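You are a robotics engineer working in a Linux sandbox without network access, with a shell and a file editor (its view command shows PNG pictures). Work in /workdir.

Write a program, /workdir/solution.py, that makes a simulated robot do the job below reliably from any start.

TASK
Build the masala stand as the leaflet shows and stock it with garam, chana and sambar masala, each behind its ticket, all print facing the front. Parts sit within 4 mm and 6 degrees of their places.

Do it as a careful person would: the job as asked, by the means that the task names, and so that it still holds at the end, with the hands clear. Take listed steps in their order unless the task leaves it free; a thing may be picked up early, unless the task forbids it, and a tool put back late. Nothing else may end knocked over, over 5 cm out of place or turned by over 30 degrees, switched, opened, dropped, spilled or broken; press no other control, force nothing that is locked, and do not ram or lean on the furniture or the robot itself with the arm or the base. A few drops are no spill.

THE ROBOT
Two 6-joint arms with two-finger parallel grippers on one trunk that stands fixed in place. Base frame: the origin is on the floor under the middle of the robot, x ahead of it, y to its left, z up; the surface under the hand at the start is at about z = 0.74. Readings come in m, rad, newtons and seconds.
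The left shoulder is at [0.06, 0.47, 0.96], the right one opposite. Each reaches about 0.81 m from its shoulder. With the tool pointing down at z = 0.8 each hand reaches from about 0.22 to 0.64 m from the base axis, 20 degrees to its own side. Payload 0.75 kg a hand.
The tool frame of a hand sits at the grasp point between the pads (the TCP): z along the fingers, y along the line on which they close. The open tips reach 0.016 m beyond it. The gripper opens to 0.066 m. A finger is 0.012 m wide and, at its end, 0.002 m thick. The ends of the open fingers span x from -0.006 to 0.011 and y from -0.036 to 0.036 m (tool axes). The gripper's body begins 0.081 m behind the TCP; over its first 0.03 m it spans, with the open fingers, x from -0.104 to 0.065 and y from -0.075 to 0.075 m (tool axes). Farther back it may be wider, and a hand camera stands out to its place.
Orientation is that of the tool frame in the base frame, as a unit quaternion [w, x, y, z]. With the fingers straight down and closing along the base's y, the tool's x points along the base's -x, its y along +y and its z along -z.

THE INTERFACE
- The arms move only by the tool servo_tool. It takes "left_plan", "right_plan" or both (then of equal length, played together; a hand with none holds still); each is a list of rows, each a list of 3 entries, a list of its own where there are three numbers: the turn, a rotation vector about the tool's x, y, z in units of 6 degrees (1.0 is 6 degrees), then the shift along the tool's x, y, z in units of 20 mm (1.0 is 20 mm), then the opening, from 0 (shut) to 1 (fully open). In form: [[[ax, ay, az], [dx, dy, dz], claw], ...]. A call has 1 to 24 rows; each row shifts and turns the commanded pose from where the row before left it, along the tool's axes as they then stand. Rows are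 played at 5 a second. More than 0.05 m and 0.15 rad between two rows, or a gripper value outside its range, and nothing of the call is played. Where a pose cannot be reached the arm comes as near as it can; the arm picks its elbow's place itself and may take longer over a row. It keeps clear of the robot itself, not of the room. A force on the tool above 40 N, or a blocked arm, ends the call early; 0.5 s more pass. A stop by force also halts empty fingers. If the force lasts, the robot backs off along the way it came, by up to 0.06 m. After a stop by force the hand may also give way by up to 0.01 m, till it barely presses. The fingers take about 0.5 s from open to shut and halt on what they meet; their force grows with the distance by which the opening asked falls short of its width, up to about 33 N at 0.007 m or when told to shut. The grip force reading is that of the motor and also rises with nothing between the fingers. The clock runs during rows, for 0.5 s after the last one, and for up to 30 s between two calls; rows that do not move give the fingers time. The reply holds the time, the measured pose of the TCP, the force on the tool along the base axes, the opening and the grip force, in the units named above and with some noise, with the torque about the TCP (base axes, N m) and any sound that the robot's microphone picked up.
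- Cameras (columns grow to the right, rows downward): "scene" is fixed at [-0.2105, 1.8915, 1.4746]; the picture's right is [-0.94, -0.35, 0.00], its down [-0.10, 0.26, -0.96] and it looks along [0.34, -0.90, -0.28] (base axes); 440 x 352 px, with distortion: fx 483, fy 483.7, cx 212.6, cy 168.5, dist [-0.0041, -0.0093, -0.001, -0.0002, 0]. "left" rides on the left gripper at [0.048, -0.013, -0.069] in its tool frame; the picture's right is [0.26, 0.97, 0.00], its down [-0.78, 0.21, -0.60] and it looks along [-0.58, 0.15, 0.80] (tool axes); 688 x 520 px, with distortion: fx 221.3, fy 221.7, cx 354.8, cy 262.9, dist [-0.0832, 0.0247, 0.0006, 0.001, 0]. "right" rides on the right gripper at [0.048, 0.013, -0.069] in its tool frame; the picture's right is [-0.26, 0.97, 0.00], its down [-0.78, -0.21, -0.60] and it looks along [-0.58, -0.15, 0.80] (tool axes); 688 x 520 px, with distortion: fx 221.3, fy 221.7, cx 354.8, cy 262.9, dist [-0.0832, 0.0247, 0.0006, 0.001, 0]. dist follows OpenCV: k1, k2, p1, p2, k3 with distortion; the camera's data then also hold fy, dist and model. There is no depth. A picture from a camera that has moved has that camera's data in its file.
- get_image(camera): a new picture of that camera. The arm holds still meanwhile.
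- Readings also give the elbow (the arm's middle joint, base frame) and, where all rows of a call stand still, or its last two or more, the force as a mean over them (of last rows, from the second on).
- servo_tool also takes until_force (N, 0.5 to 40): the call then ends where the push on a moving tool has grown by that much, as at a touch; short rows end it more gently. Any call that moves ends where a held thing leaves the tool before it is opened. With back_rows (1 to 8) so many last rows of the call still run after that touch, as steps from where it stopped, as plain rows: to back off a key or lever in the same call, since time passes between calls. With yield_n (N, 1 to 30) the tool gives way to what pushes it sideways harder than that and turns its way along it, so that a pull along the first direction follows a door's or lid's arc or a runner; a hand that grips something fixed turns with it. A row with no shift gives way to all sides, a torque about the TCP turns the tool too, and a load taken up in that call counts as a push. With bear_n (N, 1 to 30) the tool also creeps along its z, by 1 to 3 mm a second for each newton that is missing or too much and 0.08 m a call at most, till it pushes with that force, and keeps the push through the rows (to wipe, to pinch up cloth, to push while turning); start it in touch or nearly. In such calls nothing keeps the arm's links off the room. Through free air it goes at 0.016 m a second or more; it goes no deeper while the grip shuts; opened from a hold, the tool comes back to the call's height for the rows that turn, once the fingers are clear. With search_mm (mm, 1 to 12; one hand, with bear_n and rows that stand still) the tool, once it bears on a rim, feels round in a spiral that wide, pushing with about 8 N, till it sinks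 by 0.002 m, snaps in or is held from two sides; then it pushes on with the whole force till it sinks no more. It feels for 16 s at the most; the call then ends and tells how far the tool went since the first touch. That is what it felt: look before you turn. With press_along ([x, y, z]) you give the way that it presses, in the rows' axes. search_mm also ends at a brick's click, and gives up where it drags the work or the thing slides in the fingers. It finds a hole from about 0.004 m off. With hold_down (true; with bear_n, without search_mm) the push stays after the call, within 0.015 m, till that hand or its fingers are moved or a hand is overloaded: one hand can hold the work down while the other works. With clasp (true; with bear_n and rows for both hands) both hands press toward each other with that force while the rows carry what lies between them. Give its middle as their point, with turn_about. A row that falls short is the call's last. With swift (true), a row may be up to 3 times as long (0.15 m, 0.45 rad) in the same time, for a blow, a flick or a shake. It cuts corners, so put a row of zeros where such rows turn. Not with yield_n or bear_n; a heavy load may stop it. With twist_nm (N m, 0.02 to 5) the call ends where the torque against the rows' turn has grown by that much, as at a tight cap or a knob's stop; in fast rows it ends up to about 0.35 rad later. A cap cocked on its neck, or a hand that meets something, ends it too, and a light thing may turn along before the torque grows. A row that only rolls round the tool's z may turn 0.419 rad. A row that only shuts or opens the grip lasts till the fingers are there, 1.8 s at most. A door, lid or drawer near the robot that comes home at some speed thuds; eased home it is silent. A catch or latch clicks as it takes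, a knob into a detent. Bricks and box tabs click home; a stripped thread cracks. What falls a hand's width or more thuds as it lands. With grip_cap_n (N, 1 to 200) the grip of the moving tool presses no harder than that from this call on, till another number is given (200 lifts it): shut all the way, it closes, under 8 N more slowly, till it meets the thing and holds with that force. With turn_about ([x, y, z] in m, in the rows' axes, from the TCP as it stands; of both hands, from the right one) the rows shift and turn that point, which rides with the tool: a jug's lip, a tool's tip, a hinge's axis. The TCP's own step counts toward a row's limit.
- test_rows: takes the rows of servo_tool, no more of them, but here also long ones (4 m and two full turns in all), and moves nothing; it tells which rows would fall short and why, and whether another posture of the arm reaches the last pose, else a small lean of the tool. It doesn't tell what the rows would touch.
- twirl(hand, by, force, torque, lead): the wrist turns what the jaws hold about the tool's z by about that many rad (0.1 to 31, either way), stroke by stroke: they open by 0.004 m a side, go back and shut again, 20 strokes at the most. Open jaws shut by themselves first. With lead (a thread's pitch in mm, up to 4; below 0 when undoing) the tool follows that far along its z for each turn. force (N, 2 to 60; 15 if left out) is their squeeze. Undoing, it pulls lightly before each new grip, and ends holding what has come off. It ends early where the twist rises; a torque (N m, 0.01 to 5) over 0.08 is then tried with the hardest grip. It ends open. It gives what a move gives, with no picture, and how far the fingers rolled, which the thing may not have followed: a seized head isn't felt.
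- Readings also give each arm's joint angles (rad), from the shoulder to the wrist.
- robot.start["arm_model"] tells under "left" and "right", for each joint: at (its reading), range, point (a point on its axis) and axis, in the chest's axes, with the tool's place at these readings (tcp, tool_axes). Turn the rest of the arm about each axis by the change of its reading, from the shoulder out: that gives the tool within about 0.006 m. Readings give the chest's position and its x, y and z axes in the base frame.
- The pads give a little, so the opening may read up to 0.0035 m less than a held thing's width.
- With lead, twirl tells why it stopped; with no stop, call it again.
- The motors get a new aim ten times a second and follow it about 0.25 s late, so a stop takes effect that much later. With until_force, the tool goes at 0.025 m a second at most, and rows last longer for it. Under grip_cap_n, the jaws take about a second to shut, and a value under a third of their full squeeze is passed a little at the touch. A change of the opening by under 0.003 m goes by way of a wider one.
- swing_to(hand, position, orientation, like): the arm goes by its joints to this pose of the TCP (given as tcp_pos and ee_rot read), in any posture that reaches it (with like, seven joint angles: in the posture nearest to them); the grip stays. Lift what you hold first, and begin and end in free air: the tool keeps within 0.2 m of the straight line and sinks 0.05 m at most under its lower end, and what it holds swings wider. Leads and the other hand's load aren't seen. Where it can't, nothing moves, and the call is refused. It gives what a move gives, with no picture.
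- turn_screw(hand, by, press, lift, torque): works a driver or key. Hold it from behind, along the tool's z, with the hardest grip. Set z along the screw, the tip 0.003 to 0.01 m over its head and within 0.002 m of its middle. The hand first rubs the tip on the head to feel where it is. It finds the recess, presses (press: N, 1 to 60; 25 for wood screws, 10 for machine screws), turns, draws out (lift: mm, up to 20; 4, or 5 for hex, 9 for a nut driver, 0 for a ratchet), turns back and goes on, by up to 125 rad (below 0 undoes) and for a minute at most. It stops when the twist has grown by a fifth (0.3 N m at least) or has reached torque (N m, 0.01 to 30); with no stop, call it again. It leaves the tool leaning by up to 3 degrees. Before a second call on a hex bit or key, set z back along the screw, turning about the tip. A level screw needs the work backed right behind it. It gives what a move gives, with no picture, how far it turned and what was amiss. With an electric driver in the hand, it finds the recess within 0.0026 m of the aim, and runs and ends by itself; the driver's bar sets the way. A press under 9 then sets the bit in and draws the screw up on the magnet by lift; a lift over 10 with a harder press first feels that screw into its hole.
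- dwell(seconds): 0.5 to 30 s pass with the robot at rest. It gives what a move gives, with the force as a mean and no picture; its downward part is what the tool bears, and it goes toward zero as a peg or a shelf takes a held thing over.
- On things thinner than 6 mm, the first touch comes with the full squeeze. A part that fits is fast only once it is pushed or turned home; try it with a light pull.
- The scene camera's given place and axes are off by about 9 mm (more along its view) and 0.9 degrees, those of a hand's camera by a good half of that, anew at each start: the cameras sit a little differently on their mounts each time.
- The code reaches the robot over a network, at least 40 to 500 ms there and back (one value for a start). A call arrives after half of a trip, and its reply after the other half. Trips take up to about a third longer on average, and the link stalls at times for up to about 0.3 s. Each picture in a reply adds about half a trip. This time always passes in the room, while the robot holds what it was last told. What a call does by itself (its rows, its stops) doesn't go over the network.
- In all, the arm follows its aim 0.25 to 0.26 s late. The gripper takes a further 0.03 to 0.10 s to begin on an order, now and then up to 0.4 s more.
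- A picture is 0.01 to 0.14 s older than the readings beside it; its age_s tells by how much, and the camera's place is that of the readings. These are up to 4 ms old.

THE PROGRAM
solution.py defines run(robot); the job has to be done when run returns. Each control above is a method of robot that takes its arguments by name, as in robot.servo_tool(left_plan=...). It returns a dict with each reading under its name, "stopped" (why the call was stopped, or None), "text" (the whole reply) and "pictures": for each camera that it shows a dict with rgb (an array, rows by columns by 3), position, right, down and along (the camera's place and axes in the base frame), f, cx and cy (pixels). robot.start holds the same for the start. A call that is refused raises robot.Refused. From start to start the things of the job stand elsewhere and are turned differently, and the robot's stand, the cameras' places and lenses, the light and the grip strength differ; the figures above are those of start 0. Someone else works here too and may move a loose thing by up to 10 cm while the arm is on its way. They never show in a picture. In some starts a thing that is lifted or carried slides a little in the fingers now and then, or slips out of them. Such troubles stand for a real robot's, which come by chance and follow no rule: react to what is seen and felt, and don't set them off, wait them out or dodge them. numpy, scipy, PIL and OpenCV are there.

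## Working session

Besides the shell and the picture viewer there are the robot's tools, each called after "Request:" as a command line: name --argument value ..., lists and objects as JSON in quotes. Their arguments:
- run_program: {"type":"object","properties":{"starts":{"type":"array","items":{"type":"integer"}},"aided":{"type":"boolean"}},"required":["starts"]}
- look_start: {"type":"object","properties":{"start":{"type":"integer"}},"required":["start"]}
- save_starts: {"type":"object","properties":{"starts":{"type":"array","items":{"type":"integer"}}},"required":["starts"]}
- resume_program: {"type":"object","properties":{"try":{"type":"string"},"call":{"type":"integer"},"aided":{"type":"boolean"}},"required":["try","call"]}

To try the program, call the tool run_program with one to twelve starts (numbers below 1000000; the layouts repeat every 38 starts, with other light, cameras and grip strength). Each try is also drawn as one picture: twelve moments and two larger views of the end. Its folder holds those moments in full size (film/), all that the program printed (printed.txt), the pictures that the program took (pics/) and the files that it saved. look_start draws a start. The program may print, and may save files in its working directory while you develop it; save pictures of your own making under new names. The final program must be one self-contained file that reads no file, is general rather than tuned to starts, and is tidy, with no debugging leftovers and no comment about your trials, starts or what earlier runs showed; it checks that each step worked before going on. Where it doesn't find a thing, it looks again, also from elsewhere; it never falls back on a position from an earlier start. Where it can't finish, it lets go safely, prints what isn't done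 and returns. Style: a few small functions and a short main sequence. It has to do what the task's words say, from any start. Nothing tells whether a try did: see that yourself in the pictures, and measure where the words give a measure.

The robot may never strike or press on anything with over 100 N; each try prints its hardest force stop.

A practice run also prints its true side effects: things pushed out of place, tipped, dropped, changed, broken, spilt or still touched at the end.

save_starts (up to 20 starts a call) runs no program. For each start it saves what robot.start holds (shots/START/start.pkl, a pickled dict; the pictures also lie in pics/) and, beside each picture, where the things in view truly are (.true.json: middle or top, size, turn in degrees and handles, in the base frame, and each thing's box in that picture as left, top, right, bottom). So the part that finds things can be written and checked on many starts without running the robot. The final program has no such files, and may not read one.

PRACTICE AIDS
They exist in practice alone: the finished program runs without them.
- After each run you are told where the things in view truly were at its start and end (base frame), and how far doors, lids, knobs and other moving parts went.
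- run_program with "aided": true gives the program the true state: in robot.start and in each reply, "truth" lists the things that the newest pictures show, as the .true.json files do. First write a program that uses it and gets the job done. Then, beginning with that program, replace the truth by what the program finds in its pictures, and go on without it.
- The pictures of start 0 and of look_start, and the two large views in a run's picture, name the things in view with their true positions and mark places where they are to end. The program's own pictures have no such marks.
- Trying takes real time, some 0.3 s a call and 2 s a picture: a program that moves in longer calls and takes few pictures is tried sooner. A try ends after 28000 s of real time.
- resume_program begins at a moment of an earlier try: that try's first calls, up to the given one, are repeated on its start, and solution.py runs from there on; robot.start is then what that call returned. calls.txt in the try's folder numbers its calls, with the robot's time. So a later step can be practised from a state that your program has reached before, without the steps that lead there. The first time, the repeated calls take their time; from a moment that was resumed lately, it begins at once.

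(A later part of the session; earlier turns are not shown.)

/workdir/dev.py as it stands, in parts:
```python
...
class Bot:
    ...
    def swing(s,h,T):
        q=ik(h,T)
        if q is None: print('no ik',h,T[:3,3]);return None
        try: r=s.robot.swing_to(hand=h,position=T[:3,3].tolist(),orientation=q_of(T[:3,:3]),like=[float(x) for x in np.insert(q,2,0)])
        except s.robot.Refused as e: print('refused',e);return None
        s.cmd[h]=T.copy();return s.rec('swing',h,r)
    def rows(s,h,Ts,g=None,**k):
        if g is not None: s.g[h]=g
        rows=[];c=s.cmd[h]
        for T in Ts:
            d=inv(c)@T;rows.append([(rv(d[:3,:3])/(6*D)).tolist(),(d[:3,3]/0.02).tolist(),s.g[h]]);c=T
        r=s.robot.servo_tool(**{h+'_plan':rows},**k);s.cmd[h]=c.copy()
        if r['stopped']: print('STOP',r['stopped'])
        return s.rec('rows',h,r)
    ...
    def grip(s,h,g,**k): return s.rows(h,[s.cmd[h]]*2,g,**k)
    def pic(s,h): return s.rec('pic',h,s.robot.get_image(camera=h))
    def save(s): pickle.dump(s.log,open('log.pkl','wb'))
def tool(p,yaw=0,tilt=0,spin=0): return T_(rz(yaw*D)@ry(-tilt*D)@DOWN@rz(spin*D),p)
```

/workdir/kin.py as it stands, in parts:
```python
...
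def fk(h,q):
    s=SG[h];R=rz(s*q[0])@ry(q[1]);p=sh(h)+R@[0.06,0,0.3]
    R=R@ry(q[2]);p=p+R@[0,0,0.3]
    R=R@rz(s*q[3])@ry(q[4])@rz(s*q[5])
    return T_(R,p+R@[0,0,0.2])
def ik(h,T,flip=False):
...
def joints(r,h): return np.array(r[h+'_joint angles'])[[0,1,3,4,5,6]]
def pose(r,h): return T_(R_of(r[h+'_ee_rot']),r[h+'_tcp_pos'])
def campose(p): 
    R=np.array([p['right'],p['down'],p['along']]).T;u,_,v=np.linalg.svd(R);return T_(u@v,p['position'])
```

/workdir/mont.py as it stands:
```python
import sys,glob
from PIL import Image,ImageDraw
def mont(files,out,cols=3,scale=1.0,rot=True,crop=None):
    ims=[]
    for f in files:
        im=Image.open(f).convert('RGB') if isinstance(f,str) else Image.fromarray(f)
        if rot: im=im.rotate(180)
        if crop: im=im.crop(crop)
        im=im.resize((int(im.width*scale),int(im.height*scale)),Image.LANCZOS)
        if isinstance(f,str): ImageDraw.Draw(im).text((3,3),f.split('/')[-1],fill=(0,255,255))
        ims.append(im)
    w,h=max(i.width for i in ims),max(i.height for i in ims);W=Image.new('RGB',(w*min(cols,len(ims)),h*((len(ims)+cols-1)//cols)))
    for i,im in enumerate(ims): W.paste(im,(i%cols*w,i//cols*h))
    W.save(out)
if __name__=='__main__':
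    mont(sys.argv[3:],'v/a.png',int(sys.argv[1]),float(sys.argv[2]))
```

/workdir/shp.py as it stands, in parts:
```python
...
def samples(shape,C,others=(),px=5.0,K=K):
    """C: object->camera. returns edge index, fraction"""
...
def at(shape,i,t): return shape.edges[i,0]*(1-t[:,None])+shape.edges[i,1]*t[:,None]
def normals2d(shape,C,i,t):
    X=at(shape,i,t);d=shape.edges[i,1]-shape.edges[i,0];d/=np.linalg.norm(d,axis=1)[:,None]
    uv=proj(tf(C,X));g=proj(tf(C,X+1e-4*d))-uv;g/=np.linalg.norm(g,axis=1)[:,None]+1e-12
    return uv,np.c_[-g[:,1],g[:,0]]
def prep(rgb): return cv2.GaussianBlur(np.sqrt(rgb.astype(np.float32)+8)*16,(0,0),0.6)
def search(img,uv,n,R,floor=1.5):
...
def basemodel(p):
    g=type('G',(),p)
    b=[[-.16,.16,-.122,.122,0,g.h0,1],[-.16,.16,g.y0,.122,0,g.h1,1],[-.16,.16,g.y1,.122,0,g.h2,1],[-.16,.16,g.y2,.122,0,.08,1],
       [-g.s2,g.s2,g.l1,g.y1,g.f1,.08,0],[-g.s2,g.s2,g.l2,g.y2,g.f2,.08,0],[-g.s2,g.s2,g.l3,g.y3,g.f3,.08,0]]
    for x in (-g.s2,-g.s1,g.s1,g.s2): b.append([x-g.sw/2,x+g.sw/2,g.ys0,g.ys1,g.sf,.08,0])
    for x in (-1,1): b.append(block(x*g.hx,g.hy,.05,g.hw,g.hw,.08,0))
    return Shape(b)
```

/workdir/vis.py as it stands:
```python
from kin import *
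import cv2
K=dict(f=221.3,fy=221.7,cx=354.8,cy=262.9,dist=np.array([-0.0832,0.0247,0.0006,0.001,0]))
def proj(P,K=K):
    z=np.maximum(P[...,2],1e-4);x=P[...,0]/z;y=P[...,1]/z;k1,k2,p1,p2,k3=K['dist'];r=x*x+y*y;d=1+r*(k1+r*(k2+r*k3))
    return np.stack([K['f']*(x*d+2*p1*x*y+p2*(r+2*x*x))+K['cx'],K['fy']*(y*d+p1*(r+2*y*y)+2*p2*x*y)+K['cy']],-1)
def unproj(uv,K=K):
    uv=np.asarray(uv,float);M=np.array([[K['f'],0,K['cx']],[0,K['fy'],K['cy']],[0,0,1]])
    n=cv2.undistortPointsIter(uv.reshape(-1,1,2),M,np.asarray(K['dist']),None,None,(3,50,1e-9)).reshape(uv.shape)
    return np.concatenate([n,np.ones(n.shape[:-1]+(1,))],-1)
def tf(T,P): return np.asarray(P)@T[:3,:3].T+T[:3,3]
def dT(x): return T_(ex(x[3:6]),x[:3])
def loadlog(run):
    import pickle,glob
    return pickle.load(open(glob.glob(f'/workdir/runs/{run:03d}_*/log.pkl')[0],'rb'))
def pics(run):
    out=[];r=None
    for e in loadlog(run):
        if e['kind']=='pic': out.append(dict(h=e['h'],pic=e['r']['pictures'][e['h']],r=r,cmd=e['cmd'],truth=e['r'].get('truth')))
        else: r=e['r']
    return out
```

View /workdir/v/a.png

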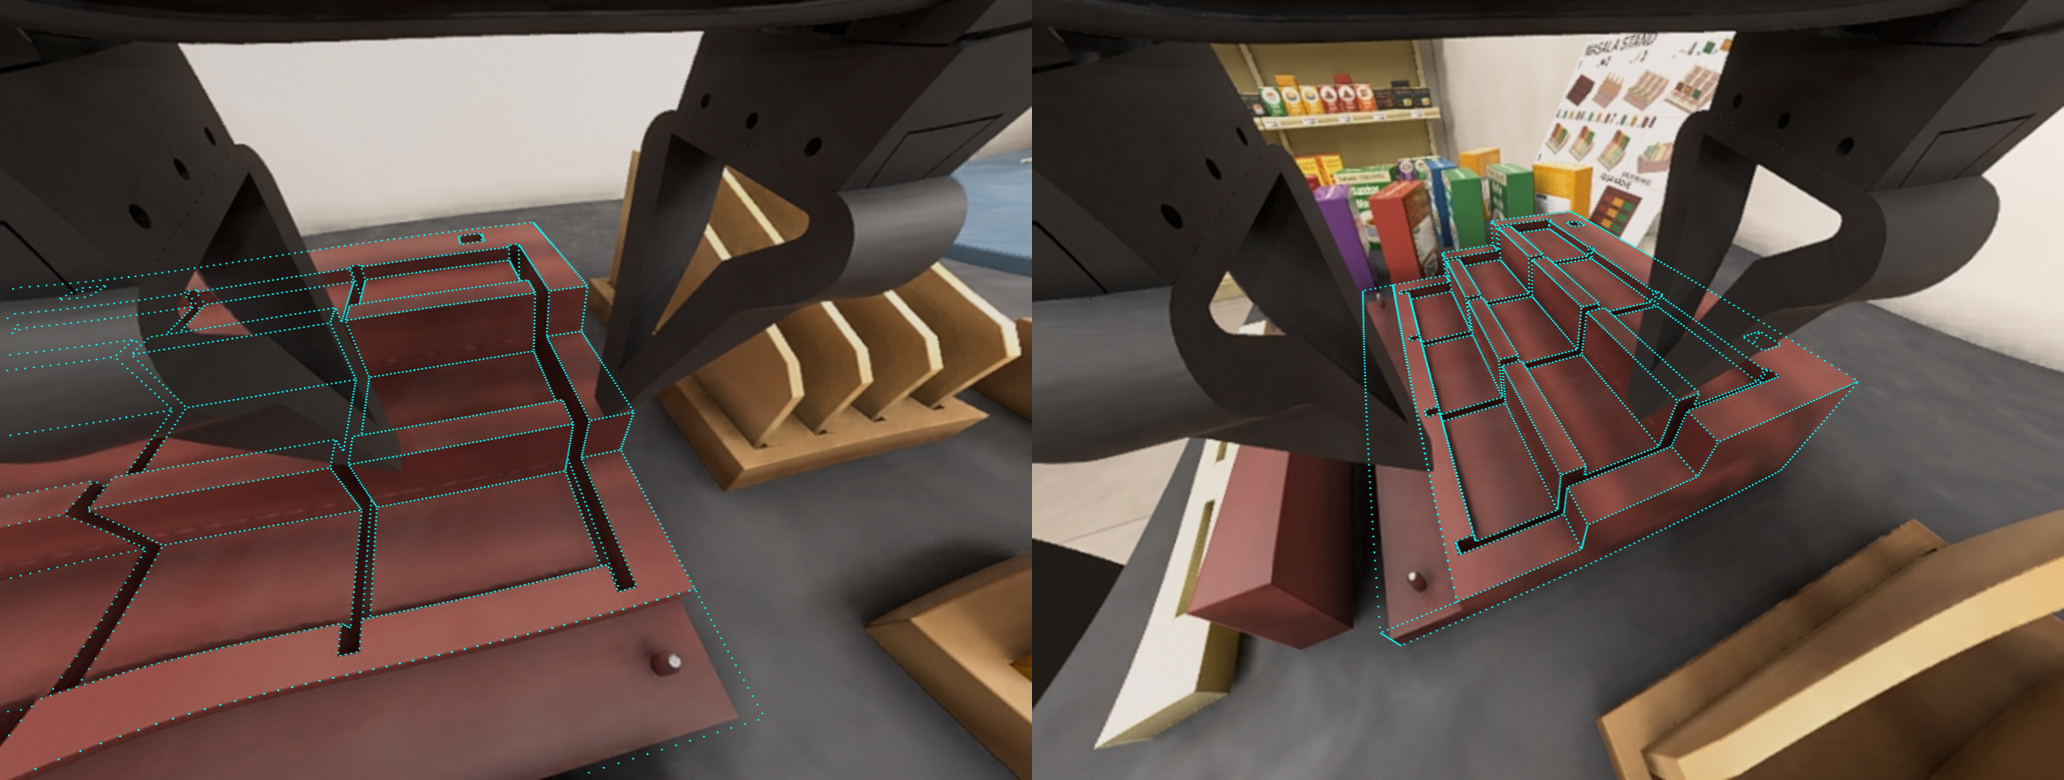

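```bash
cd /workdir; cat > fitbase.py <<'E'
from shp import *
import shp,vis
from mont import mont
from scipy.optimize import least_squares
import pickle,sys
np.set_printoptions(precision=2,suppress=True,linewidth=200)
P=pics(5)[:9];B=T_(rz(-90*D),[.504,-.009,.74])
par,Cs=pickle.load(open('base5b.pkl','rb'));par['h0']=.019
keys=[k for k in par if k!='sf'];use=list(range(9));imgs=[prep(p['pic']['rgb']) for p in P]
def fmask(rgb):
    f=cv2.GaussianBlur(rgb,(0,0),1.5).astype(int);return (f[...,0]>f[...,1]*1.25+3)
def Kx(x): return dict(f=K['f']+x[0]*1e3,fy=K['fy']+x[1]*1e3,cx=K['cx']+x[2]*1e3,cy=K['cy']+x[3]*1e3,dist=K['dist']+np.r_[x[4:8],0])
for it,R in enumerate([6,5,4,3,2.5,2,2,2]):
    S=basemodel(par);dS=[]
    for k in keys:
        S2=basemodel({**par,k:par[k]+1e-5});assert S2.edges.shape==S.edges.shape;dS.append((S2.edges-S.edges)/1e-5)
    dS=np.array(dS);obs={}
    for v in use:
        i,t=samples(S,Cs[v]);uv,n=normals2d(S,Cs[v],i,t);o,w=search(imgs[v],uv,n,R)
        m=ndi.binary_dilation(fmask(P[v]['pic']['rgb']),iterations=2)[uv[:,1].astype(int),uv[:,0].astype(int)]&(w>3)&S.convex[i]
        obs[v]=(i[m],t[m],(uv+o[:,None]*n)[m],n[m])
    def res(x):
        e=S.edges+np.tensordot(x[:len(keys)],dS,1);o=[];Kk=Kx(x[-8:]*(it>=5))
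        for a,v in enumerate(use):
            i,t,uv,n=obs[v];X=e[i,0]*(1-t[:,None])+e[i,1]*t[:,None];o.append(((proj(tf(dT(x[len(keys)+6*a:][:6])@Cs[v],X),Kk)-uv)*n).sum(1))
        return np.concatenate(o+[x*10])
    s=least_squares(res,np.zeros(len(keys)+6*len(use)+8),loss='cauchy',f_scale=R/5,x_scale=.001,max_nfev=15)
    for k,d in zip(keys,s.x): par[k]+=d
    for a,v in enumerate(use): Cs[v]=dT(s.x[len(keys)+6*a:][:6])@Cs[v]
    if it>=5: K.update(Kx(s.x[-8:]))
    if it in(4,7): print(R,len(s.fun),np.median(np.abs(s.fun)).round(3),K,K['dist']*1e3);print({k:round(float(v)*1e3,2) for k,v in par.items()})
pickle.dump((par,Cs),open('base5c.pkl','wb'))
# pegs
pts={0:[(402,393),(183,357)],3:[(449,961-520),None],7:[(942-688,1423-1040),None],1:[None,(803-688,424)],4:[None,(852-688,866-520)]}
def r2(x): return np.concatenate([proj(tf(Cs[v],[x[0]*sg,x[1],x[2]]))-[687-p[0],519-p[1]] for v,l in pts.items() for sg,p in zip((1,-1),l) if p])
s=least_squares(r2,[.14,-.1,.03]);print(s.x*1e3,s.fun)
from PIL import Image
ims=[np.ascontiguousarray(P[v]['pic']['rgb'][::-1,::-1][y-25:y+25,x-25:x+25]) for v,(x,y) in ((3,(447,442)),(7,(256,386)),(1,(117,425)))]
mont(ims,'v/a.png',3,8,rot=False)
E
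python3 fitbase.py
```

```text
2.5 6020 0.108 {'f': 221.3, 'fy': 221.7, 'cx': 354.8, 'cy': 262.9, 'dist': array([-0.08,  0.02,  0.  ,  0.  ,  0.  ])} [-83.2  24.7   0.6   1.    0. ]
{'h0': 16.05, 'y0': -89.99, 'h1': 29.93, 'y1': -31.03, 'h2': 54.96, 'y2': 26.89, 'hx': 114.96, 'hy': 104.94, 's1': 45.96, 's2': 137.91, 'ys0': -84.7, 'ys1': 86.75, 'l1': -75.86, 'l2': -17.93, 'l3': 39.94, 'y3': 83.78, 'f1': 21.92, 'f2': 46.97, 'f3': 71.96, 'sw': 6.68, 'hw': 14.59, 'sf': 10.0}
2 5996 0.101 {'f': np.float64(221.07801486629913), 'fy': np.float64(220.9265350519555), 'cx': np.float64(354.26492926399146), 'cy': np.float64(263.0225269114786), 'dist': array([-0.08,  0.02,  0.  ,  0.  ,  0.  ])} [-82.63  24.49   1.01   1.23   0.  ]
{'h0': 15.75, 'y0': -89.98, 'h1': 29.71, 'y1': -30.97, 'h2': 54.88, 'y2': 26.97, 'hx': 114.91, 'hy': 104.95, 's1': 45.96, 's2': 137.91, 'ys0': -84.69, 'ys1': 86.79, 'l1': -75.84, 'l2': -17.89, 'l3': 40.02, 'y3': 83.81, 'f1': 21.77, 'f2': 46.91, 'f3': 72.01, 'sw': 6.68, 'hw': 14.6, 'sf': 10.0}
[ 142.86 -106.17   28.69] [ 0.51  0.29 -0.02  1.02  1.19  0.04  0.32 -1.13  0.42  0.22  1.04  0.02]
```

View /workdir/v/a.png

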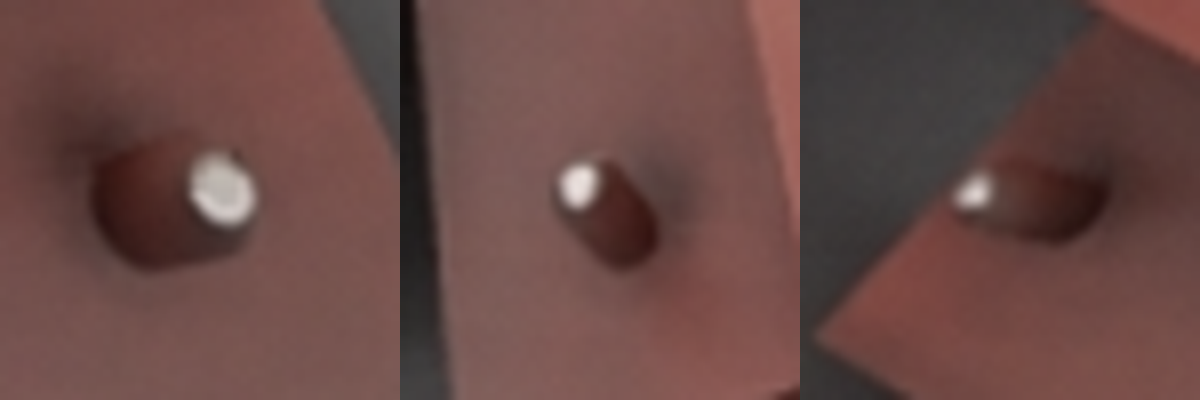

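```bash
cd /workdir
cat > solution.py <<'E'
import sys; sys.path.insert(0,'/workdir')
from dev import *
def run(robot):
    b=Bot(robot)
    for h,s in (('left',1),('right',-1)):
        b.swing(h,tool([0.55,0.3*s,1.2],0,65))
        for g in (1,.6,.3,.1,0):
            b.grip(h,g);b.grip(h,g);b.pic(h)
        b.grip(h,1)
    b.swing('left',tool([0.35,0.35,1.05]))
    h='right';T=tool([0.48,-0.08,0.93],25,15);b.swing(h,T);q0=ik(h,T)
    for j,st in enumerate([.004,.012,.008,.005,.005,.005]):
        for k in [1,2,3,4,5,6,5,4,3,2,1,0,-1,-2,-3,-4,-5,-6,-5,-4,-3,-2,-1,0]:
            q=q0.copy();q[j]+=k*st;b.rows(h,[fk(h,q)]*2)
            if k%3==0: b.pic(h)
    b.save()
E
```

```text
(no output)
```

Request:
run_program --starts '[15]'

```text
start 15: the program ran to its end; ended at 177 s after 228 calls; force stops 0; side effects: none; picture: runs/006_start15/film.png
truly, at the start (base frame, m): stepped stand base middle [0.504, -0.009, 0.78], turned -90.0 degrees; lane divider middle [0.547, -0.241, 0.802], turned -91.0 degrees; lane divider middle [0.546, -0.277, 0.802], turned -91.0 degrees; lane divider middle [0.546, -0.313, 0.802], turned -91.0 degrees; lane divider middle [0.546, -0.349, 0.802], turned -91.0 degrees; header post middle [0.416, -0.435, 0.838], turned -107.0 degrees; header post middle [0.464, -0.45, 0.838], turned -107.0 degrees; header sign middle [0.348, 0.0, 0.775], turned -90.0 degrees; ticket rail middle [0.284, -0.003, 0.75], turned -85.0 degrees; price ticket middle [0.342, -0.287, 0.767], turned -83.0 degrees; price ticket middle [0.381, -0.282, 0.767], turned -83.0 degrees; price ticket middle [0.302, -0.292, 0.767], turned -83.0 degrees; organic chana masala box middle [0.293, 0.243, 0.795], turned -105.0 degrees;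 organic garam masala box middle [0.309, 0.38, 0.795], turned -170.0 degrees; organic sambar masala box middle [0.413, 0.386, 0.795], turned -17.0 degrees; organic garam masala box middle [0.447, 0.219, 0.795], turned -114.0 degrees
truly, at the end (base frame, m): stepped stand base middle [0.504, -0.009, 0.78], turned -90.0 degrees; lane divider middle [0.547, -0.241, 0.802], turned -91.0 degrees; lane divider middle [0.546, -0.277, 0.802], turned -91.0 degrees; lane divider middle [0.546, -0.313, 0.802], turned -91.0 degrees; lane divider middle [0.546, -0.349, 0.802], turned -91.0 degrees; header post middle [0.416, -0.435, 0.838], turned -107.0 degrees; header post middle [0.464, -0.45, 0.838], turned -107.0 degrees; header sign middle [0.348, 0.0, 0.775], turned -90.0 degrees; ticket rail middle [0.284, -0.003, 0.75], turned -85.0 degrees; price ticket middle [0.342, -0.287, 0.767], turned -83.0 degrees; price ticket middle [0.381, -0.282, 0.767], turned -83.0 degrees; price ticket middle [0.302, -0.292, 0.767], turned -83.0 degrees; organic chana masala box middle [0.293, 0.243, 0.795], turned -105.0 degrees; organic garam masala box middle [0.309, 0.38, 0.795], turned -170.0 degrees; organic sambar masala box middle [0.413, 0.386, 0.795], turned -17.0 degrees; organic garam masala box middle [0.447, 0.219, 0.795], turned -114.0 degrees
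```

```bash
cd /workdir; python3 -c "import matplotlib" ; cat >> shp.py <<'E'
BP={k:v/1e3 for k,v in dict(h0=16,y0=-90,h1=30,y1=-31,h2=55,y2=27,hx=115,hy=105,s1=46,s2=138,ys0=-84.8,ys1=86.8,l1=-76,l2=-18,l3=40,y3=84,f1=22,f2=47,f3=72,sw=6.8,hw=14.8,sf=10).items()}
BASE=basemodel(BP)
def redmask(rgb):
    f=cv2.GaussianBlur(rgb,(0,0),1.5).astype(int);return ndi.binary_dilation(f[...,0]>f[...,1]*1.25+3,iterations=2)
def fit1(S,C,rgb,Rs=(10,8,6,4,3,2,2),mask=None,others=(),convex=True,img=None):
    img=prep(rgb) if img is None else img
    for R in Rs:
        i,t=samples(S,C,others);uv,n=normals2d(S,C,i,t);o,w=search(img,uv,n,R)
        m=(w>3)&(S.convex[i]|(not convex))
        if mask is not None: m&=mask[uv[:,1].astype(int),uv[:,0].astype(int)]
        X=at(S,i[m],t[m]);tgt=(uv+o[:,None]*n)[m];n=n[m]
        for k in range(4):
            f=lambda C:((proj(tf(C,X))-tgt)*n).sum(1)
            r=f(C);J=np.array([(f(dT(1e-6*e)@C)-r)/1e-6 for e in np.eye(6)]).T;w=1/(1+(r/(R/4))**2)
            C=dT(-np.linalg.solve(J.T*w@J+np.eye(6)*1e3,J.T*w@r))@C
    return C,np.median(np.abs(r)),len(r)
E
cat > an6.py <<'E'
from shp import *
import pickle
np.set_printoptions(precision=1,suppress=True,linewidth=200)
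L=loadlog(6);h='right';B=T_(rz(-90*D),[.504,-.009,.74])
P5=pics(5);_,Cs=pickle.load(open('base5c.pkl','rb'));E=inv(campose(P5[1]['pic']))@B@inv(Cs[1])
i0=[i for i,e in enumerate(L) if e['kind']=='swing'][-1];q0=ik(h,L[i0]['cmd'][h]);print('q0',q0*100,(joints(L[i0]['r'],h)-q0)*1e3)
n=0;rows=[];out=[]
for e in L[i0+1:]:
    if e['kind']=='rows':
        r=e['r'];j=n//24;n+=1;rows.append((j,(ik(h,e['cmd'][h])-q0)*1e3,(joints(r,h)-q0)*1e3,r[h+'_wrist_force']))
    else:
        p=e['r']['pictures'][h];C0=campose(p);C,m,k=fit1(BASE,inv(C0@E)@B,p['rgb'],mask=redmask(p['rgb']));E=inv(C0)@B@inv(C)
        M=inv(pose(r,h))@C0;Et=M@E@inv(M);out.append((j,rows[-1][2][j],Et[:3,3]*1e3,rv(Et[:3,:3])*1e3,m))
for j in range(6):
    R=[r for r in rows if r[0]==j];print('joint',j);print(' cmd',' '.join('%4.0f'%r[1][j] for r in R));print(' got',' '.join('%4.0f'%r[2][j] for r in R));print(' others first/last',R[0][2],R[-1][2])
    for o in out:
        if o[0]==j and j in(0,1,2,4): print('     q=%4.0f'%o[1],o[2],o[3],round(o[4],2))
E
python3 an6.py; python3 mont.py 3 1 $(ls runs/006_start15/pics/*right.png | grep -v 000_ | head -5) $(ls runs/006_start15/pics/*left.png | grep -v 000_ | head -1)
```

```text
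q0 [ 77.9  63.9 107.2  -9.4 118.5  36.7] [-1.7  7.1 17.1 -4.1 -7.1  3. ]
joint 0
 cmd    4    8   12   16   20   24   20   16   12    8    4    0   -4   -8  -12  -16  -20  -24  -20  -16  -12   -8   -4    0
 got    1    6   10   15   15   19   19   19   13    8    6    1   -2   -6  -11  -16  -20  -22  -23  -20  -16  -11   -8   -4
 others first/last [ 1.3 10.1 12.1 -2.1 -2.1  3. ] [-3.7 15.1  1.1  2.9 -0.1  0. ]
     q=  10 [  4.4  10.9 -12.5] [-27.1 -48.  -56.5] 0.12
     q=  19 [  4.4  11.1 -12.3] [-26.8 -48.7 -56.6] 0.12
     q=  13 [  4.3  10.8 -12.3] [-26.8 -48.  -56.3] 0.12
     q=   1 [  4.4  10.9 -12.1] [-26.2 -47.8 -56.8] 0.13
     q= -11 [  4.4  10.8 -12.4] [-26.5 -47.6 -56.7] 0.14
     q= -22 [  4.2  10.6 -12.3] [-26.3 -47.2 -57. ] 0.14
     q= -16 [  4.2  10.8 -12.2] [-26.1 -47.6 -56.9] 0.15
     q=  -4 [  4.2  10.7 -12.4] [-26.5 -47.6 -56.2] 0.14
joint 1
 cmd   12   24   36   48   60   72   60   48   36   24   12    0  -12  -24  -36  -48  -60  -72  -60  -48  -36  -24  -12    0
 got   19   35   50   63   73   82   84   84   84   80   68   52   36   28   17    3  -11  -18  -19  -19  -19  -12    3   15
 others first/last [-3.7 19.1  3.1  2.9 -3.1  0. ] [-0.7 15.1 -6.9  0.9 10.9 -2. ]
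     q=  50 [  4.4  10.9 -11.9] [-26.3 -47.5 -56.5] 0.13
     q=  82 [  4.5  11.  -11.7] [-26.1 -47.8 -56.9] 0.13
     q=  84 [  4.4  10.7 -11.9] [-25.7 -48.1 -56.9] 0.14
     q=  52 [  4.2  10.9 -12.2] [-25.6 -47.8 -56.7] 0.13
     q=  17 [  4.   10.8 -12.7] [-26.2 -47.8 -56.7] 0.13
     q= -18 [  3.9  10.6 -13. ] [-26.1 -46.7 -56.1] 0.13
     q= -19 [  4.1  10.9 -12.7] [-26.6 -46.6 -56.4] 0.13
     q=  15 [  4.3  10.8 -12.5] [-26.3 -47.9 -56.6] 0.12
joint 2
 cmd    8   16   24   32   40   48   40   32   24   16    8   -0   -8  -16  -24  -32  -40  -48  -40  -32  -24  -16   -8   -0
 got   -7   -4    7   14   31   40   40   33   22   17    5   -7   -7  -13  -30  -37  -41  -49  -49  -42  -32  -23  -14  -11
 others first/last [-0.7 15.1 -6.9  0.9 10.9 -2. ] [ -0.7  22.1 -10.9   0.9   6.9  -2. ]
     q=   7 [  4.4  10.8 -12.3] [-26.8 -48.3 -56.9] 0.13
     q=  40 [  4.5  10.7 -12. ] [-26.5 -48.4 -56.8] 0.13
     q=  22 [  4.6  10.7 -12.2] [-26.8 -48.4 -56.7] 0.12
     q=  -7 [  4.4  10.7 -12.4] [-26.5 -48.3 -56.5] 0.13
     q= -30 [  4.3  10.8 -12.6] [-26.6 -47.3 -56.6] 0.14
     q= -49 [  4.3  10.6 -12.8] [-26.6 -46.7 -56.1] 0.14
     q= -32 [  4.   10.9 -12.6] [-26.5 -47.1 -56.6] 0.12
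     q= -11 [  4.2  10.8 -12.5] [-26.6 -47.8 -56.7] 0.14
joint 3
 cmd    5   10   15   20   25   30   25   20   15   10    5    0   -5  -10  -15  -20  -25  -30  -25  -20  -15  -10   -5    0
 got    1    8   14   17   22   28   28   28   21   12   12    3   -5   -5  -14  -14  -21  -30  -25  -25  -19  -14  -11   -2
 others first/last [-0.7 22.1 -8.9  0.9  6.9 -2. ] [ 1.3 24.1 -5.9 -2.1  6.9  0. ]
joint 4
 cmd    5   10   15   20   25   30   25   20   15   10    5    0   -5  -10  -15  -20  -25  -30  -25  -20  -15  -10   -5    0
 got   14   14   23   23   28   35   37   30   30   25   21   11    2    2   -5   -5  -12  -19  -21  -14   -9   -9   -5   -2
 others first/last [-0.7 24.1 -5.9  2.9 13.9 -2. ] [ 1.3 24.1 -5.9 -0.1 -2.1 -2. ]
     q=  23 [  4.6  10.7 -12.1] [-26.4 -48.5 -56.7] 0.13
     q=  35 [  4.5  10.7 -12. ] [-26.6 -47.9 -56.7] 0.12
     q=  30 [  4.6  10.7 -12.2] [-26.6 -48.1 -56.8] 0.13
     q=  11 [  4.5  10.8 -12.3] [-25.9 -48.1 -56.8] 0.13
     q=  -5 [  4.2  10.8 -12.6] [-26.5 -47.6 -56.5] 0.13
     q= -19 [  4.1  10.9 -12.6] [-26.4 -47.5 -56.5] 0.14
     q=  -9 [  4.2  10.8 -12.6] [-26.6 -48.1 -56.1] 0.13
     q=  -2 [  4.2  10.9 -12.6] [-26.6 -47.6 -56.7] 0.13
joint 5
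 cmd    5   10   15   20   25   30   25   20   15   10    5   -0   -5  -10  -15  -20  -25  -30  -25  -20  -15  -10   -5   -0
 got    3    7    7    7   19   19   20   20   13   13    7    1   -6   -6  -11  -16  -23  -30  -30  -21  -21  -20  -11   -2
 others first/last [ 1.3 26.1 -5.9 -2.1  4.9  3. ] [-0.7 26.1 -5.9 -2.1  4.9 -2. ]Traceback (most recent call last):
  File "<string>", line 1, in <module>
    import matplotlib
ModuleNotFoundError: No module named 'matplotlib'
```

View /workdir/v/a.png

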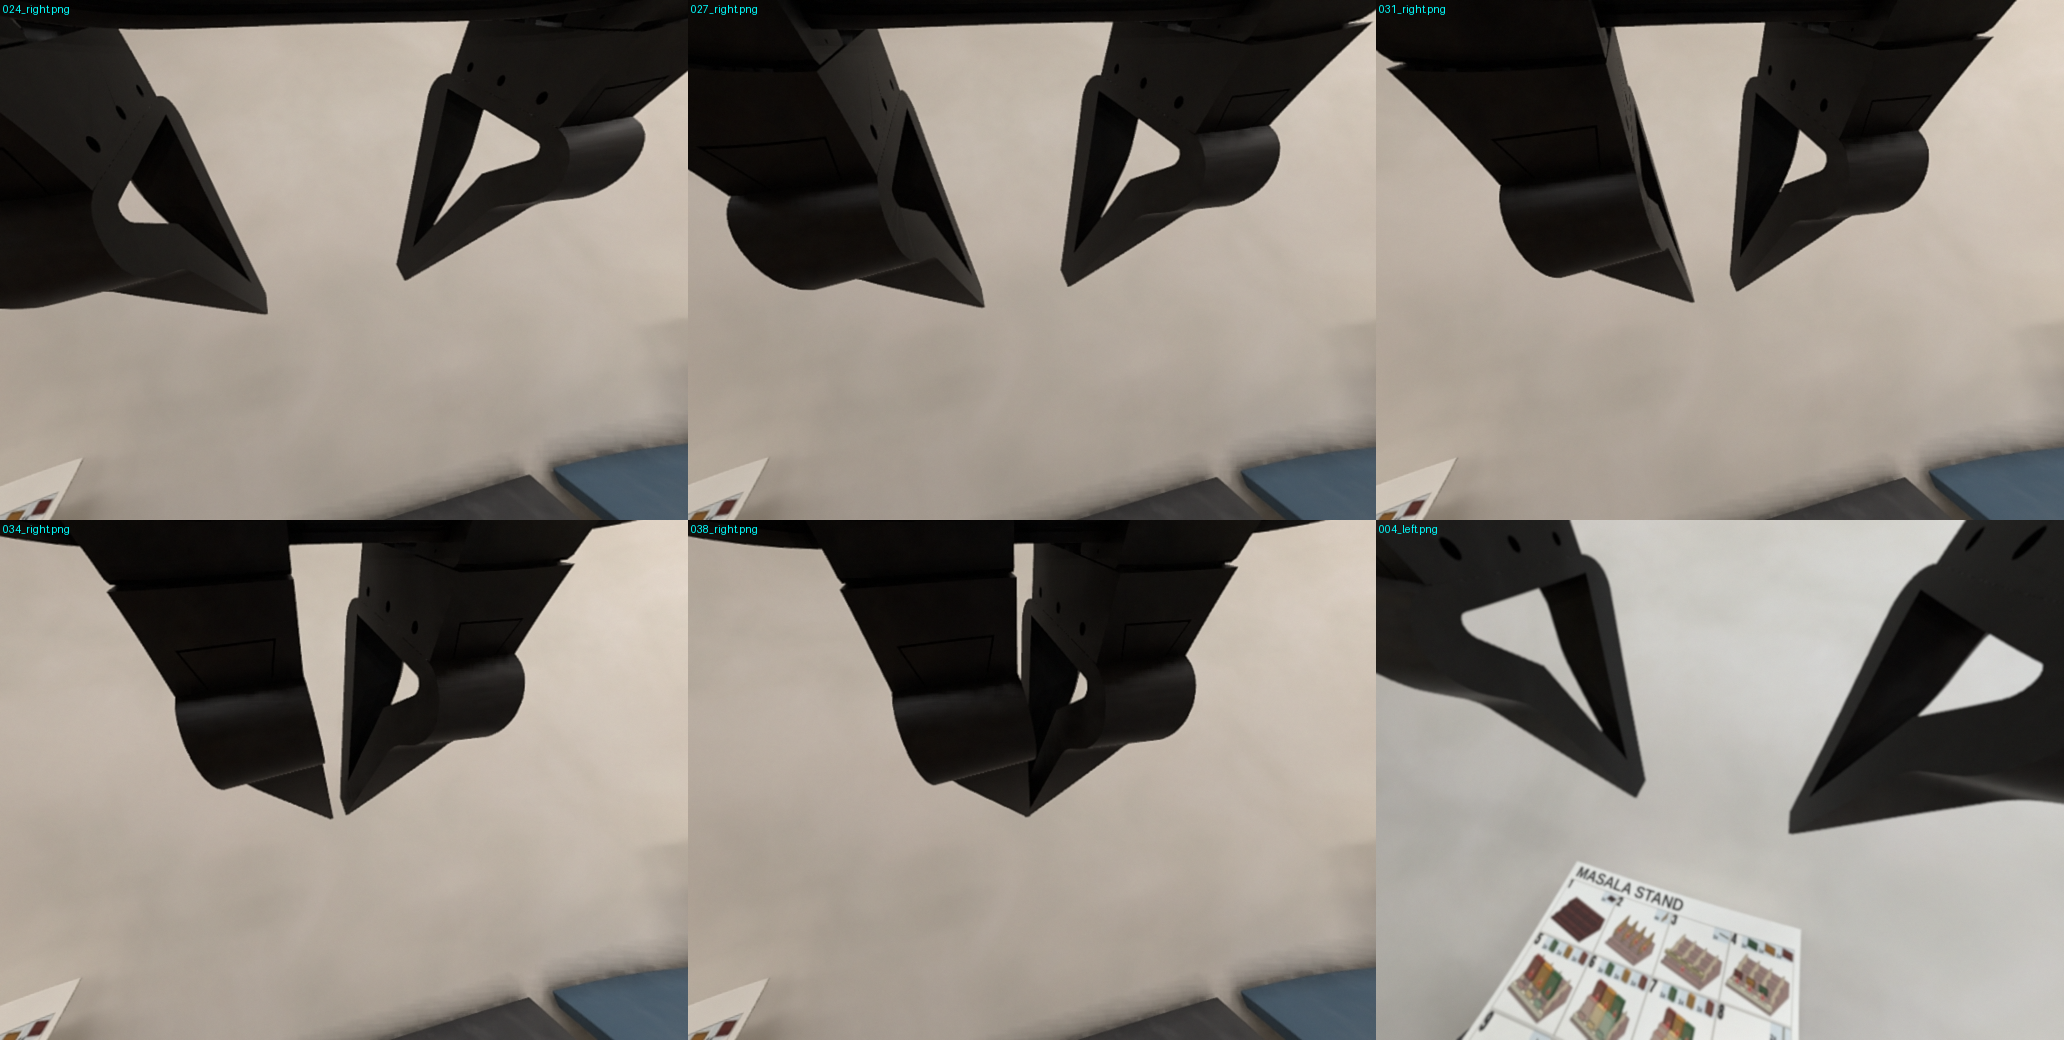

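```bash
cd /workdir
python3 - <<'E'
from shp import *
np.set_printoptions(precision=1,suppress=True,linewidth=200)
L=loadlog(6);h='right'
i0=[i for i,e in enumerate(L) if e['kind']=='swing'][-1];q0=ik(h,L[i0]['cmd'][h])
R=[e for e in L[i0+1:] if e['kind']=='rows']
d=np.array([(joints(e['r'],h)-ik(h,e['cmd'][h]))*1e3 for e in R])
p=np.array([(pose(e['r'],h)[:3,3]-e['cmd'][h][:3,3])*1e3 for e in R])
for a,b in ((0,24),(72,96),(120,144)):
    for j in range(6): print(j,' '.join('%3.0f'%x for x in d[a:b,j]))
    for j in range(3): print('xyz'[j],' '.join('%3.0f'%x for x in p[a:b,j]))
    print()
print([e['r']['right_grip_width'] for e in L if e['kind']=='rows'][10:20],[e['r']['right_grasp_force'] for e in L if e['kind']=='rows'][10:20])
print(np.diff([e['r']['time_s'] for e in R[:10]]))
E
```

```text
0  -3  -2  -2  -1  -5  -5  -1   3   1   0   2   1   2   2   1   0   0   2  -3  -4  -4  -3  -4  -4
1  10  10  10  10  12  12  12  12  12  12  14  14  14  14  14  15  15  15  15  15  15  15  15  15
2  12  10  10   8   8   8   7   5   5   3   3   3   3   3   1   1   1   1   1   1   0   0   1   1
3  -2  -2  -4  -4   5   5   5   5   5   5   5   3   3   3   3   3   3   3   3   3   3   3   3   3
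4  -2  -2  -2  -0  -0  -0  -0   2   2   2   4   4   4   4   4   5   5   5   5   5   5   7  -0  -0
5   3   3   3   3  -4  -4  -4   0   0  -6  -4  -4  -2  -2  -4  -4  -2  -2  -2  -4  -4   0   0   0
x  -1  -1  -1  -1  -1  -1  -2  -4  -3  -2  -3  -3  -3  -3  -2  -2  -2  -3  -1  -0  -0  -1   0   0
y  -3  -3  -3  -3  -3  -3  -1   0  -1  -1  -0  -0   0  -0  -1  -1  -1   0  -2  -3  -2  -2  -2  -2
z  -9  -9  -9  -9  -9  -9  -9  -9  -9  -9  -8  -9  -9  -9  -9  -9  -9  -9  -9  -9  -9  -9  -9  -9

0  -1  -1   1   1   1   1   1   1   1   1   1   1   1   1   1   1   1   1   1   1   1   1   1   1
1  22  22  22  22  22  22  22  22  24  24  24  24  24  24  24  24  24  24  24  24  24  24  24  24
2  -9  -9  -9  -9  -9  -9  -9  -7  -7  -9  -9  -9  -9  -9  -9  -9  -9  -9  -7  -7  -7  -6  -6  -6
3  -4  -2  -1  -3  -3  -2   3   8   6   2   7   3  -0   5   1   6   4  -0  -0  -5  -4  -4  -6  -2
4   7   9  12   7  11   9   9   5  12  12  12  12  12  12  12  12  12  12   9   9   7   7   7   7
5  -2  -2  -2  -2  -2  -2  -2  -2  -2  -2  -2  -2   0   0   0   0   0   0   0   0   0   0   0   0
x  -0  -0  -1  -0  -1  -0  -1  -2  -2  -2  -2  -2  -1  -2  -1  -2  -2  -1  -1  -0  -0  -1  -0  -1
y  -0  -1  -1  -0  -1  -1  -0   1  -0  -1   0  -0  -1  -0  -0   0  -0  -1  -1  -1  -1  -1  -1  -1
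z -10 -10 -10 -10 -10 -10 -10 -11 -11 -11 -11 -11 -11 -11 -11 -11 -11 -11 -11 -11 -11 -11 -12 -12

0   1   1   1  -1  -1  -1  -1  -1  -1  -1  -1  -1  -1  -1  -1  -1  -1  -1  -1  -1  -1  -1  -1  -1
1  26  26  26  26  26  26  26  26  26  26  26  26  26  26  26  26  26  26  26  26  26  26  26  26
2  -6  -6  -6  -6  -6  -6  -7  -7  -7  -7  -7  -7  -7  -7  -6  -6  -6  -6  -6  -6  -6  -6  -6  -6
3  -2  -0   1   1   1   1   1   1   1   1   1   1   1   1   1   1   1   1   1  -0  -0   3  -0  -2
4   5   5   5   5   5   7   7   7   7   7   7   7   5   5   5   5   5   5   5   5   5   5   5   5
5  -2  -3  -8 -13  -6 -11  -5   0  -2   3   2   1  -1   4   4   4   2   0  -5  -1  -6 -10  -6  -2
x  -1  -1  -1  -1  -1  -1  -1  -1  -1  -1  -1  -1  -1  -1  -1  -1  -1  -1  -1  -1  -1  -1  -1  -1
y  -1  -0  -0  -1  -0  -0  -0  -0  -0  -0  -0  -0  -0  -0  -0  -0  -0  -0  -0  -1  -1  -0  -1  -1
z -12 -12 -12 -13 -13 -12 -12 -12 -12 -12 -12 -12 -12 -12 -12 -13 -13 -13 -13 -13 -13 -13 -13 -13

[0.0659, 0.0659, 0.0659, 0.04, 0.04, 0.0199, 0.0199, 0.0057, 0.0057, 0.0] [0.1, 0.1, 0.1, 0.0, 0.1, 0.1, 0.2, 0.0, 0.1, 25.9]
[1.  0.9 1.1 1.  0.9 1.1 1.  1.  1. ]
```

```bash
cd /workdir; cat > fing0.py <<'E'
from shp import *
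from scipy.optimize import least_squares
import pickle
np.set_printoptions(precision=1,suppress=True,linewidth=200)
P=pics(6)[:10];PR=P[5:]
W=[p['r']['right_grip_width'] for p in PR];print(W)
M0={h:np.mean([inv(pose(d,h))@campose(d['pictures'][h]) for d in [pickle.load(open(f'shots/{s}/start.pkl','rb')) for s in range(38)]],0) for h in SG}
for h in SG:
    u,_,v=np.linalg.svd(M0[h][:3,:3]);M0[h][:3,:3]=u@v;print(h,M0[h][:3,3]*1e3,rv(M0[h][:3,:3])*1e3)
pickle.dump(M0,open('M0.pkl','wb'))
# (picture, side(-1: right in rotated picture), x, y)
O=dict(A=[(0,-1,397,264),(1,-1,373,270),(2,-1,354,274),(3,-1,340,277),(0,1,265,296),(1,1,294,289)],
A2=[(0,-1,405,280),(1,-1,380,287),(2,-1,361,291),(3,-1,346,294),(0,1,267,314),(1,1,296,307),(2,1,318,302),(3,1,332,299)],
holetip=[(0,-1,414,246),(1,-1,385,253),(2,-1,364,259),(0,1,250,281),(1,1,282,272)],
holefar=[(0,-1,447,89),(1,-1,411,91),(2,-1,379,93),(3,-1,358,95),(0,1,166,115),(1,1,219,108)],
mountin=[(0,-1,447,73),(1,-1,413,75),(2,-1,381,77),(3,-1,359,78),(0,1,160,96),(1,1,213,90)],
s1=[(0,-1,470,67),(1,-1,428,68),(2,-1,393,70),(0,1,140,90),(1,1,203,85)],
s3=[(0,-1,542,98),(1,-1,491,102),(2,-1,448,105),(3,-1,415,107),(0,1,93,144),(1,1,186,132)],
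mountout=[(1,-1,681,22),(2,-1,617,38),(3,-1,573,43),(4,-1,549,47),(2,1,12,69),(3,1,107,72),(4,1,152,69)],
jointout=[(0,-1,631,117),(1,-1,581,125),(2,-1,542,131),(3,-1,515,136),(1,1,42,196),(2,1,124,184),(3,1,177,176),(4,1,205,173)],
jointin=[(0,-1,559,128),(1,-1,506,133),(2,-1,462,139),(0,1,93,192),(1,1,190,178),(2,1,262,166),(3,1,303,158)],
kinkout=[(0,-1,540,203),(1,-1,508,210),(2,-1,474,217),(3,-1,450,223),(0,1,104,291),(1,1,167,279),(2,1,214,270),(3,1,245,264)],
kinkin=[(0,-1,485,206),(1,-1,447,213),(0,1,188,270),(1,1,247,258),(2,1,292,250),(3,1,324,244)])
def res(x):
    M=inv(M0['right']@dT(x[:6]));o=[]
    for k,obs in enumerate(O.values()):
        X=x[6+3*k:9+3*k]
        for i,s,u,v in obs: o+=list(proj(tf(M,[X[0],s*(X[1]+W[i]/2),X[2]]))-[687-u,519-v])
    return np.r_[o,x[:3]*200,x[3:6]*100]
s=least_squares(res,np.r_[np.zeros(6),np.tile([0,0,-.01],len(O))],loss='soft_l1')
print(s.x[:6]*1e3,np.std(s.fun))
for k,n in enumerate(O): print(n,s.x[6+3*k:9+3*k]*1e3)
E
python3 fing0.py
```

```text
[0.0659, 0.04, 0.0199, 0.0057, 0.0]
left [ 47.7 -12.7 -69.5] [-543.8 -418.1 1263.9]
right [ 47.5  12.7 -69.3] [-447.8 -582.6 1759.1]
[ 2.4 -0.5 -0.3 -0.9 -3.4 -1.4] 1.7123346013119065
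A [-4.3 -0.3 21.2]
A2 [ 4.3  0.3 23. ]
holetip [-1.9  1.8  4.6]
holefar [-20.7   7.2 -48.3]
mountin [-22.4   7.4 -51.9]
s1 [-15.6   7.7 -54.9]
s3 [  8.2   8.  -54.6]
mountout [ 14.8  27.2 -63.4]
jointout [ 15.1  26.9 -51.5]
jointin [ 15.3   8.  -51.3]
kinkout [ 15.9  23.4 -29.5]
kinkin [ 14.1   6.  -29. ]
```

```bash
cd /workdir; cat > fing1.py <<'E'
from shp import *
from scipy.optimize import least_squares,minimize
import pickle,itertools
from mont import mont
np.set_printoptions(precision=1,suppress=True,linewidth=200)
M0=pickle.load(open('M0.pkl','rb'))
LN=np.array([[[-4.8,0,19],[-21.5,6.3,-43]],[[5,1.5,20],[15.4,22,-26]],[[15.1,26.9,-52.5],[14.8,27.2,-62]],[[-3,-.2,21.5],[3,.2,22.7]],[[-20.5,7.5,-56],[-17.5,7.5,-63]]])/1e3+[.003,0,-.007]
NS=[30,30,10,4,6]
def pts(LN,w):
    X=np.concatenate([l[0]+np.linspace(0,1,n)[:,None]*(l[1]-l[0]) for l,n in zip(LN,NS)]);Dd=np.repeat(LN[:,1]-LN[:,0],NS,0)
    X=X+[0,w/2,0];return np.r_[X,X*[1,-1,1]],np.r_[Dd,Dd*[1,-1,1]]
def dark(rgb):
    g=cv2.GaussianBlur(rgb.max(2),(0,0),1);return g<0.5*np.percentile(g,85)
def coarse(M,rgb,w):
    m=dark(rgb);sd=np.abs(ndi.distance_transform_edt(m)-ndi.distance_transform_edt(~m)).astype(np.float32)
    X,_=pts(LN,w);g=np.array(list(itertools.product(np.arange(-12,12.1,1.5)/1e3,repeat=3)))
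    uv=proj(tf(inv(M),X[None]-g[:,None])).astype(np.float32)
    c=np.minimum(cv2.remap(sd,uv[...,0],uv[...,1],cv2.INTER_LINEAR,borderValue=6),8).mean(1)
    return T_(M[:3,:3],M[:3,3]+g[c.argmin()]),c.min()
def match(M,img,m,w,R):
    X,Dd=pts(LN,w);C=inv(M);uv=proj(tf(C,X));g=proj(tf(C,X+.01*Dd))-uv;g/=np.linalg.norm(g,axis=1)[:,None];n=np.c_[-g[:,1],g[:,0]]
    o,s=search(img,uv,n,R);ok=(s>12)&(uv>5).all(1)&(uv<[682,514]).all(1);return ok,uv+o[:,None]*n,n
P=pics(6)[:10];sets=[]
for h,Q in (('left',P[:3]),('right',P[5:8])): sets.append((h,[(p['pic']['rgb'],p['r'][h+'_grip_width']) for p in Q]))
for s in range(38):
    d=pickle.load(open(f'shots/{s}/start.pkl','rb'))
    for h in SG: sets.append((h,[(d['pictures'][h]['rgb'],.066)]))
Ms=[];keep=[]
for h,v in sets:
    M,c=coarse(M0[h],*v[0])
    if c<2.6: Ms.append(M);keep.append((h,[(prep(r),None,w,r) for r,w in v]))
print(len(keep))
from scipy.sparse import lil_matrix
for R in (6,4,3,2,2):
    obs=[[match(M,*x[:3],R)+(x[2],) for x in v] for M,(h,v) in zip(Ms,keep)]
    def part(k,L,M): return np.concatenate([((proj(tf(inv(M),pts(L,w)[0]))-t)*n).sum(1)[ok]*(2 if k<2 else 1) for ok,t,n,w in obs[k]])
    def pri(k,M): return np.r_[(M[:3,3]-M0[keep[k][0]][:3,3])/.003,rv(M[:3,:3]@M0[keep[k][0]][:3,:3].T)/.006]*.5
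    def res(x):
        L=LN+x[:LN.size].reshape(LN.shape);o=[]
        for k,M in enumerate(Ms):
            d=x[LN.size+6*k:][:6];M=T_(ex(d[3:])@M[:3,:3],M[:3,3]+d[:3]);o+=[part(k,L,M),pri(k,M)]
        return np.concatenate(o+[x[:LN.size]*100])
    n=[len(part(k,LN,M))+6 for k,M in enumerate(Ms)];S=lil_matrix((sum(n)+LN.size,LN.size+6*len(Ms)));S[:,:LN.size]=1
    for k in range(len(Ms)): S[sum(n[:k]):sum(n[:k+1]),LN.size+6*k:LN.size+6*k+6]=1
    from scipy.optimize._numdiff import approx_derivative
    x=np.zeros(S.shape[1])
    for it in range(3):
        r=res(x);J=approx_derivative(res,x,'2-point',abs_step=1e-6,sparsity=S).toarray();w=1/(1+(r/(R/4))**2)
        for k in range(len(Ms)): w[sum(n[:k+1])-6:sum(n[:k+1])]=1
        x-=np.linalg.solve(J.T*w@J,J.T*w@r)
    LN=LN+x[:LN.size].reshape(LN.shape)
    for k,M in enumerate(Ms): d=x[LN.size+6*k:][:6];Ms[k]=T_(ex(d[3:])@M[:3,:3],M[:3,3]+d[:3])
    print(R,np.median(np.abs(r)))
print((LN*1e3).round(2).tolist())
Er=np.array([pri(k,M)*2*np.r_[3,3,3,6,6,6] for k,M in enumerate(Ms)]);print('mean',Er.mean(0),'std',Er.std(0),'max',np.abs(Er).max(0),'\n',Er[:2])
for h in SG: print(h,Er[[k[0]==h for k in keep]].mean(0))
pickle.dump((LN,Ms[:2]),open('fing.pkl','wb'))
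ims=[]
for k,j in ((0,0),(1,2),(5,0)):
    im=keep[k][1][j][3].copy()
    for u in proj(tf(inv(Ms[k]),pts(LN,keep[k][1][j][2])[0])): cv2.circle(im,tuple(np.round(u*16).astype(int)),16,(0,255,0),-1,cv2.LINE_AA,4)
    ims.append(im)
mont(ims,'v/a.png',3,1,crop=(0,0,688,360))
E
python3 fing1.py
```

```text
0
6 0.0
4 0.0
3 0.0
2 0.0
2 0.0
[[[-1.8, 0.0, 12.0], [-18.5, 6.3, -50.0]], [[8.0, 1.5, 13.0], [18.4, 22.0, -33.0]], [[18.1, 26.9, -59.5], [17.8, 27.2, -69.0]], [[0.0, -0.2, 14.5], [6.0, 0.2, 15.7]], [[-17.5, 7.5, -63.0], [-14.5, 7.5, -70.0]]]/workdir/fing1.py:55: RuntimeWarning: Mean of empty slice.
  Er=np.array([pri(k,M)*2*np.r_[3,3,3,6,6,6] for k,M in enumerate(Ms)]);print('mean',Er.mean(0),'std',Er.std(0),'max',np.abs(Er).max(0),'\n',Er[:2])
numpy/_core/_methods.py:144: RuntimeWarning: invalid value encountered in scalar divide
  ret = ret.dtype.type(ret / rcount)
numpy/_core/_methods.py:222: RuntimeWarning: Degrees of freedom <= 0 for slice
  ret = _var(a, axis=axis, dtype=dtype, out=out, ddof=ddof,
numpy/_core/_methods.py:180: RuntimeWarning: invalid value encountered in divide
  arrmean = um.true_divide(arrmean, div, out=arrmean,
numpy/_core/_methods.py:214: RuntimeWarning: invalid value encountered in scalar divide
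  ret = ret.dtype.type(ret / rcount)
Traceback (most recent call last):
  File "/workdir/fing1.py", line 55, in <module>
    Er=np.array([pri(k,M)*2*np.r_[3,3,3,6,6,6] for k,M in enumerate(Ms)]);print('mean',Er.mean(0),'std',Er.std(0),'max',np.abs(Er).max(0),'\n',Er[:2])
                                                                                                                        ~~~~~~~~~~~~~~^^^
ValueError: zero-size array to reduction operation maximum which has no identity
```

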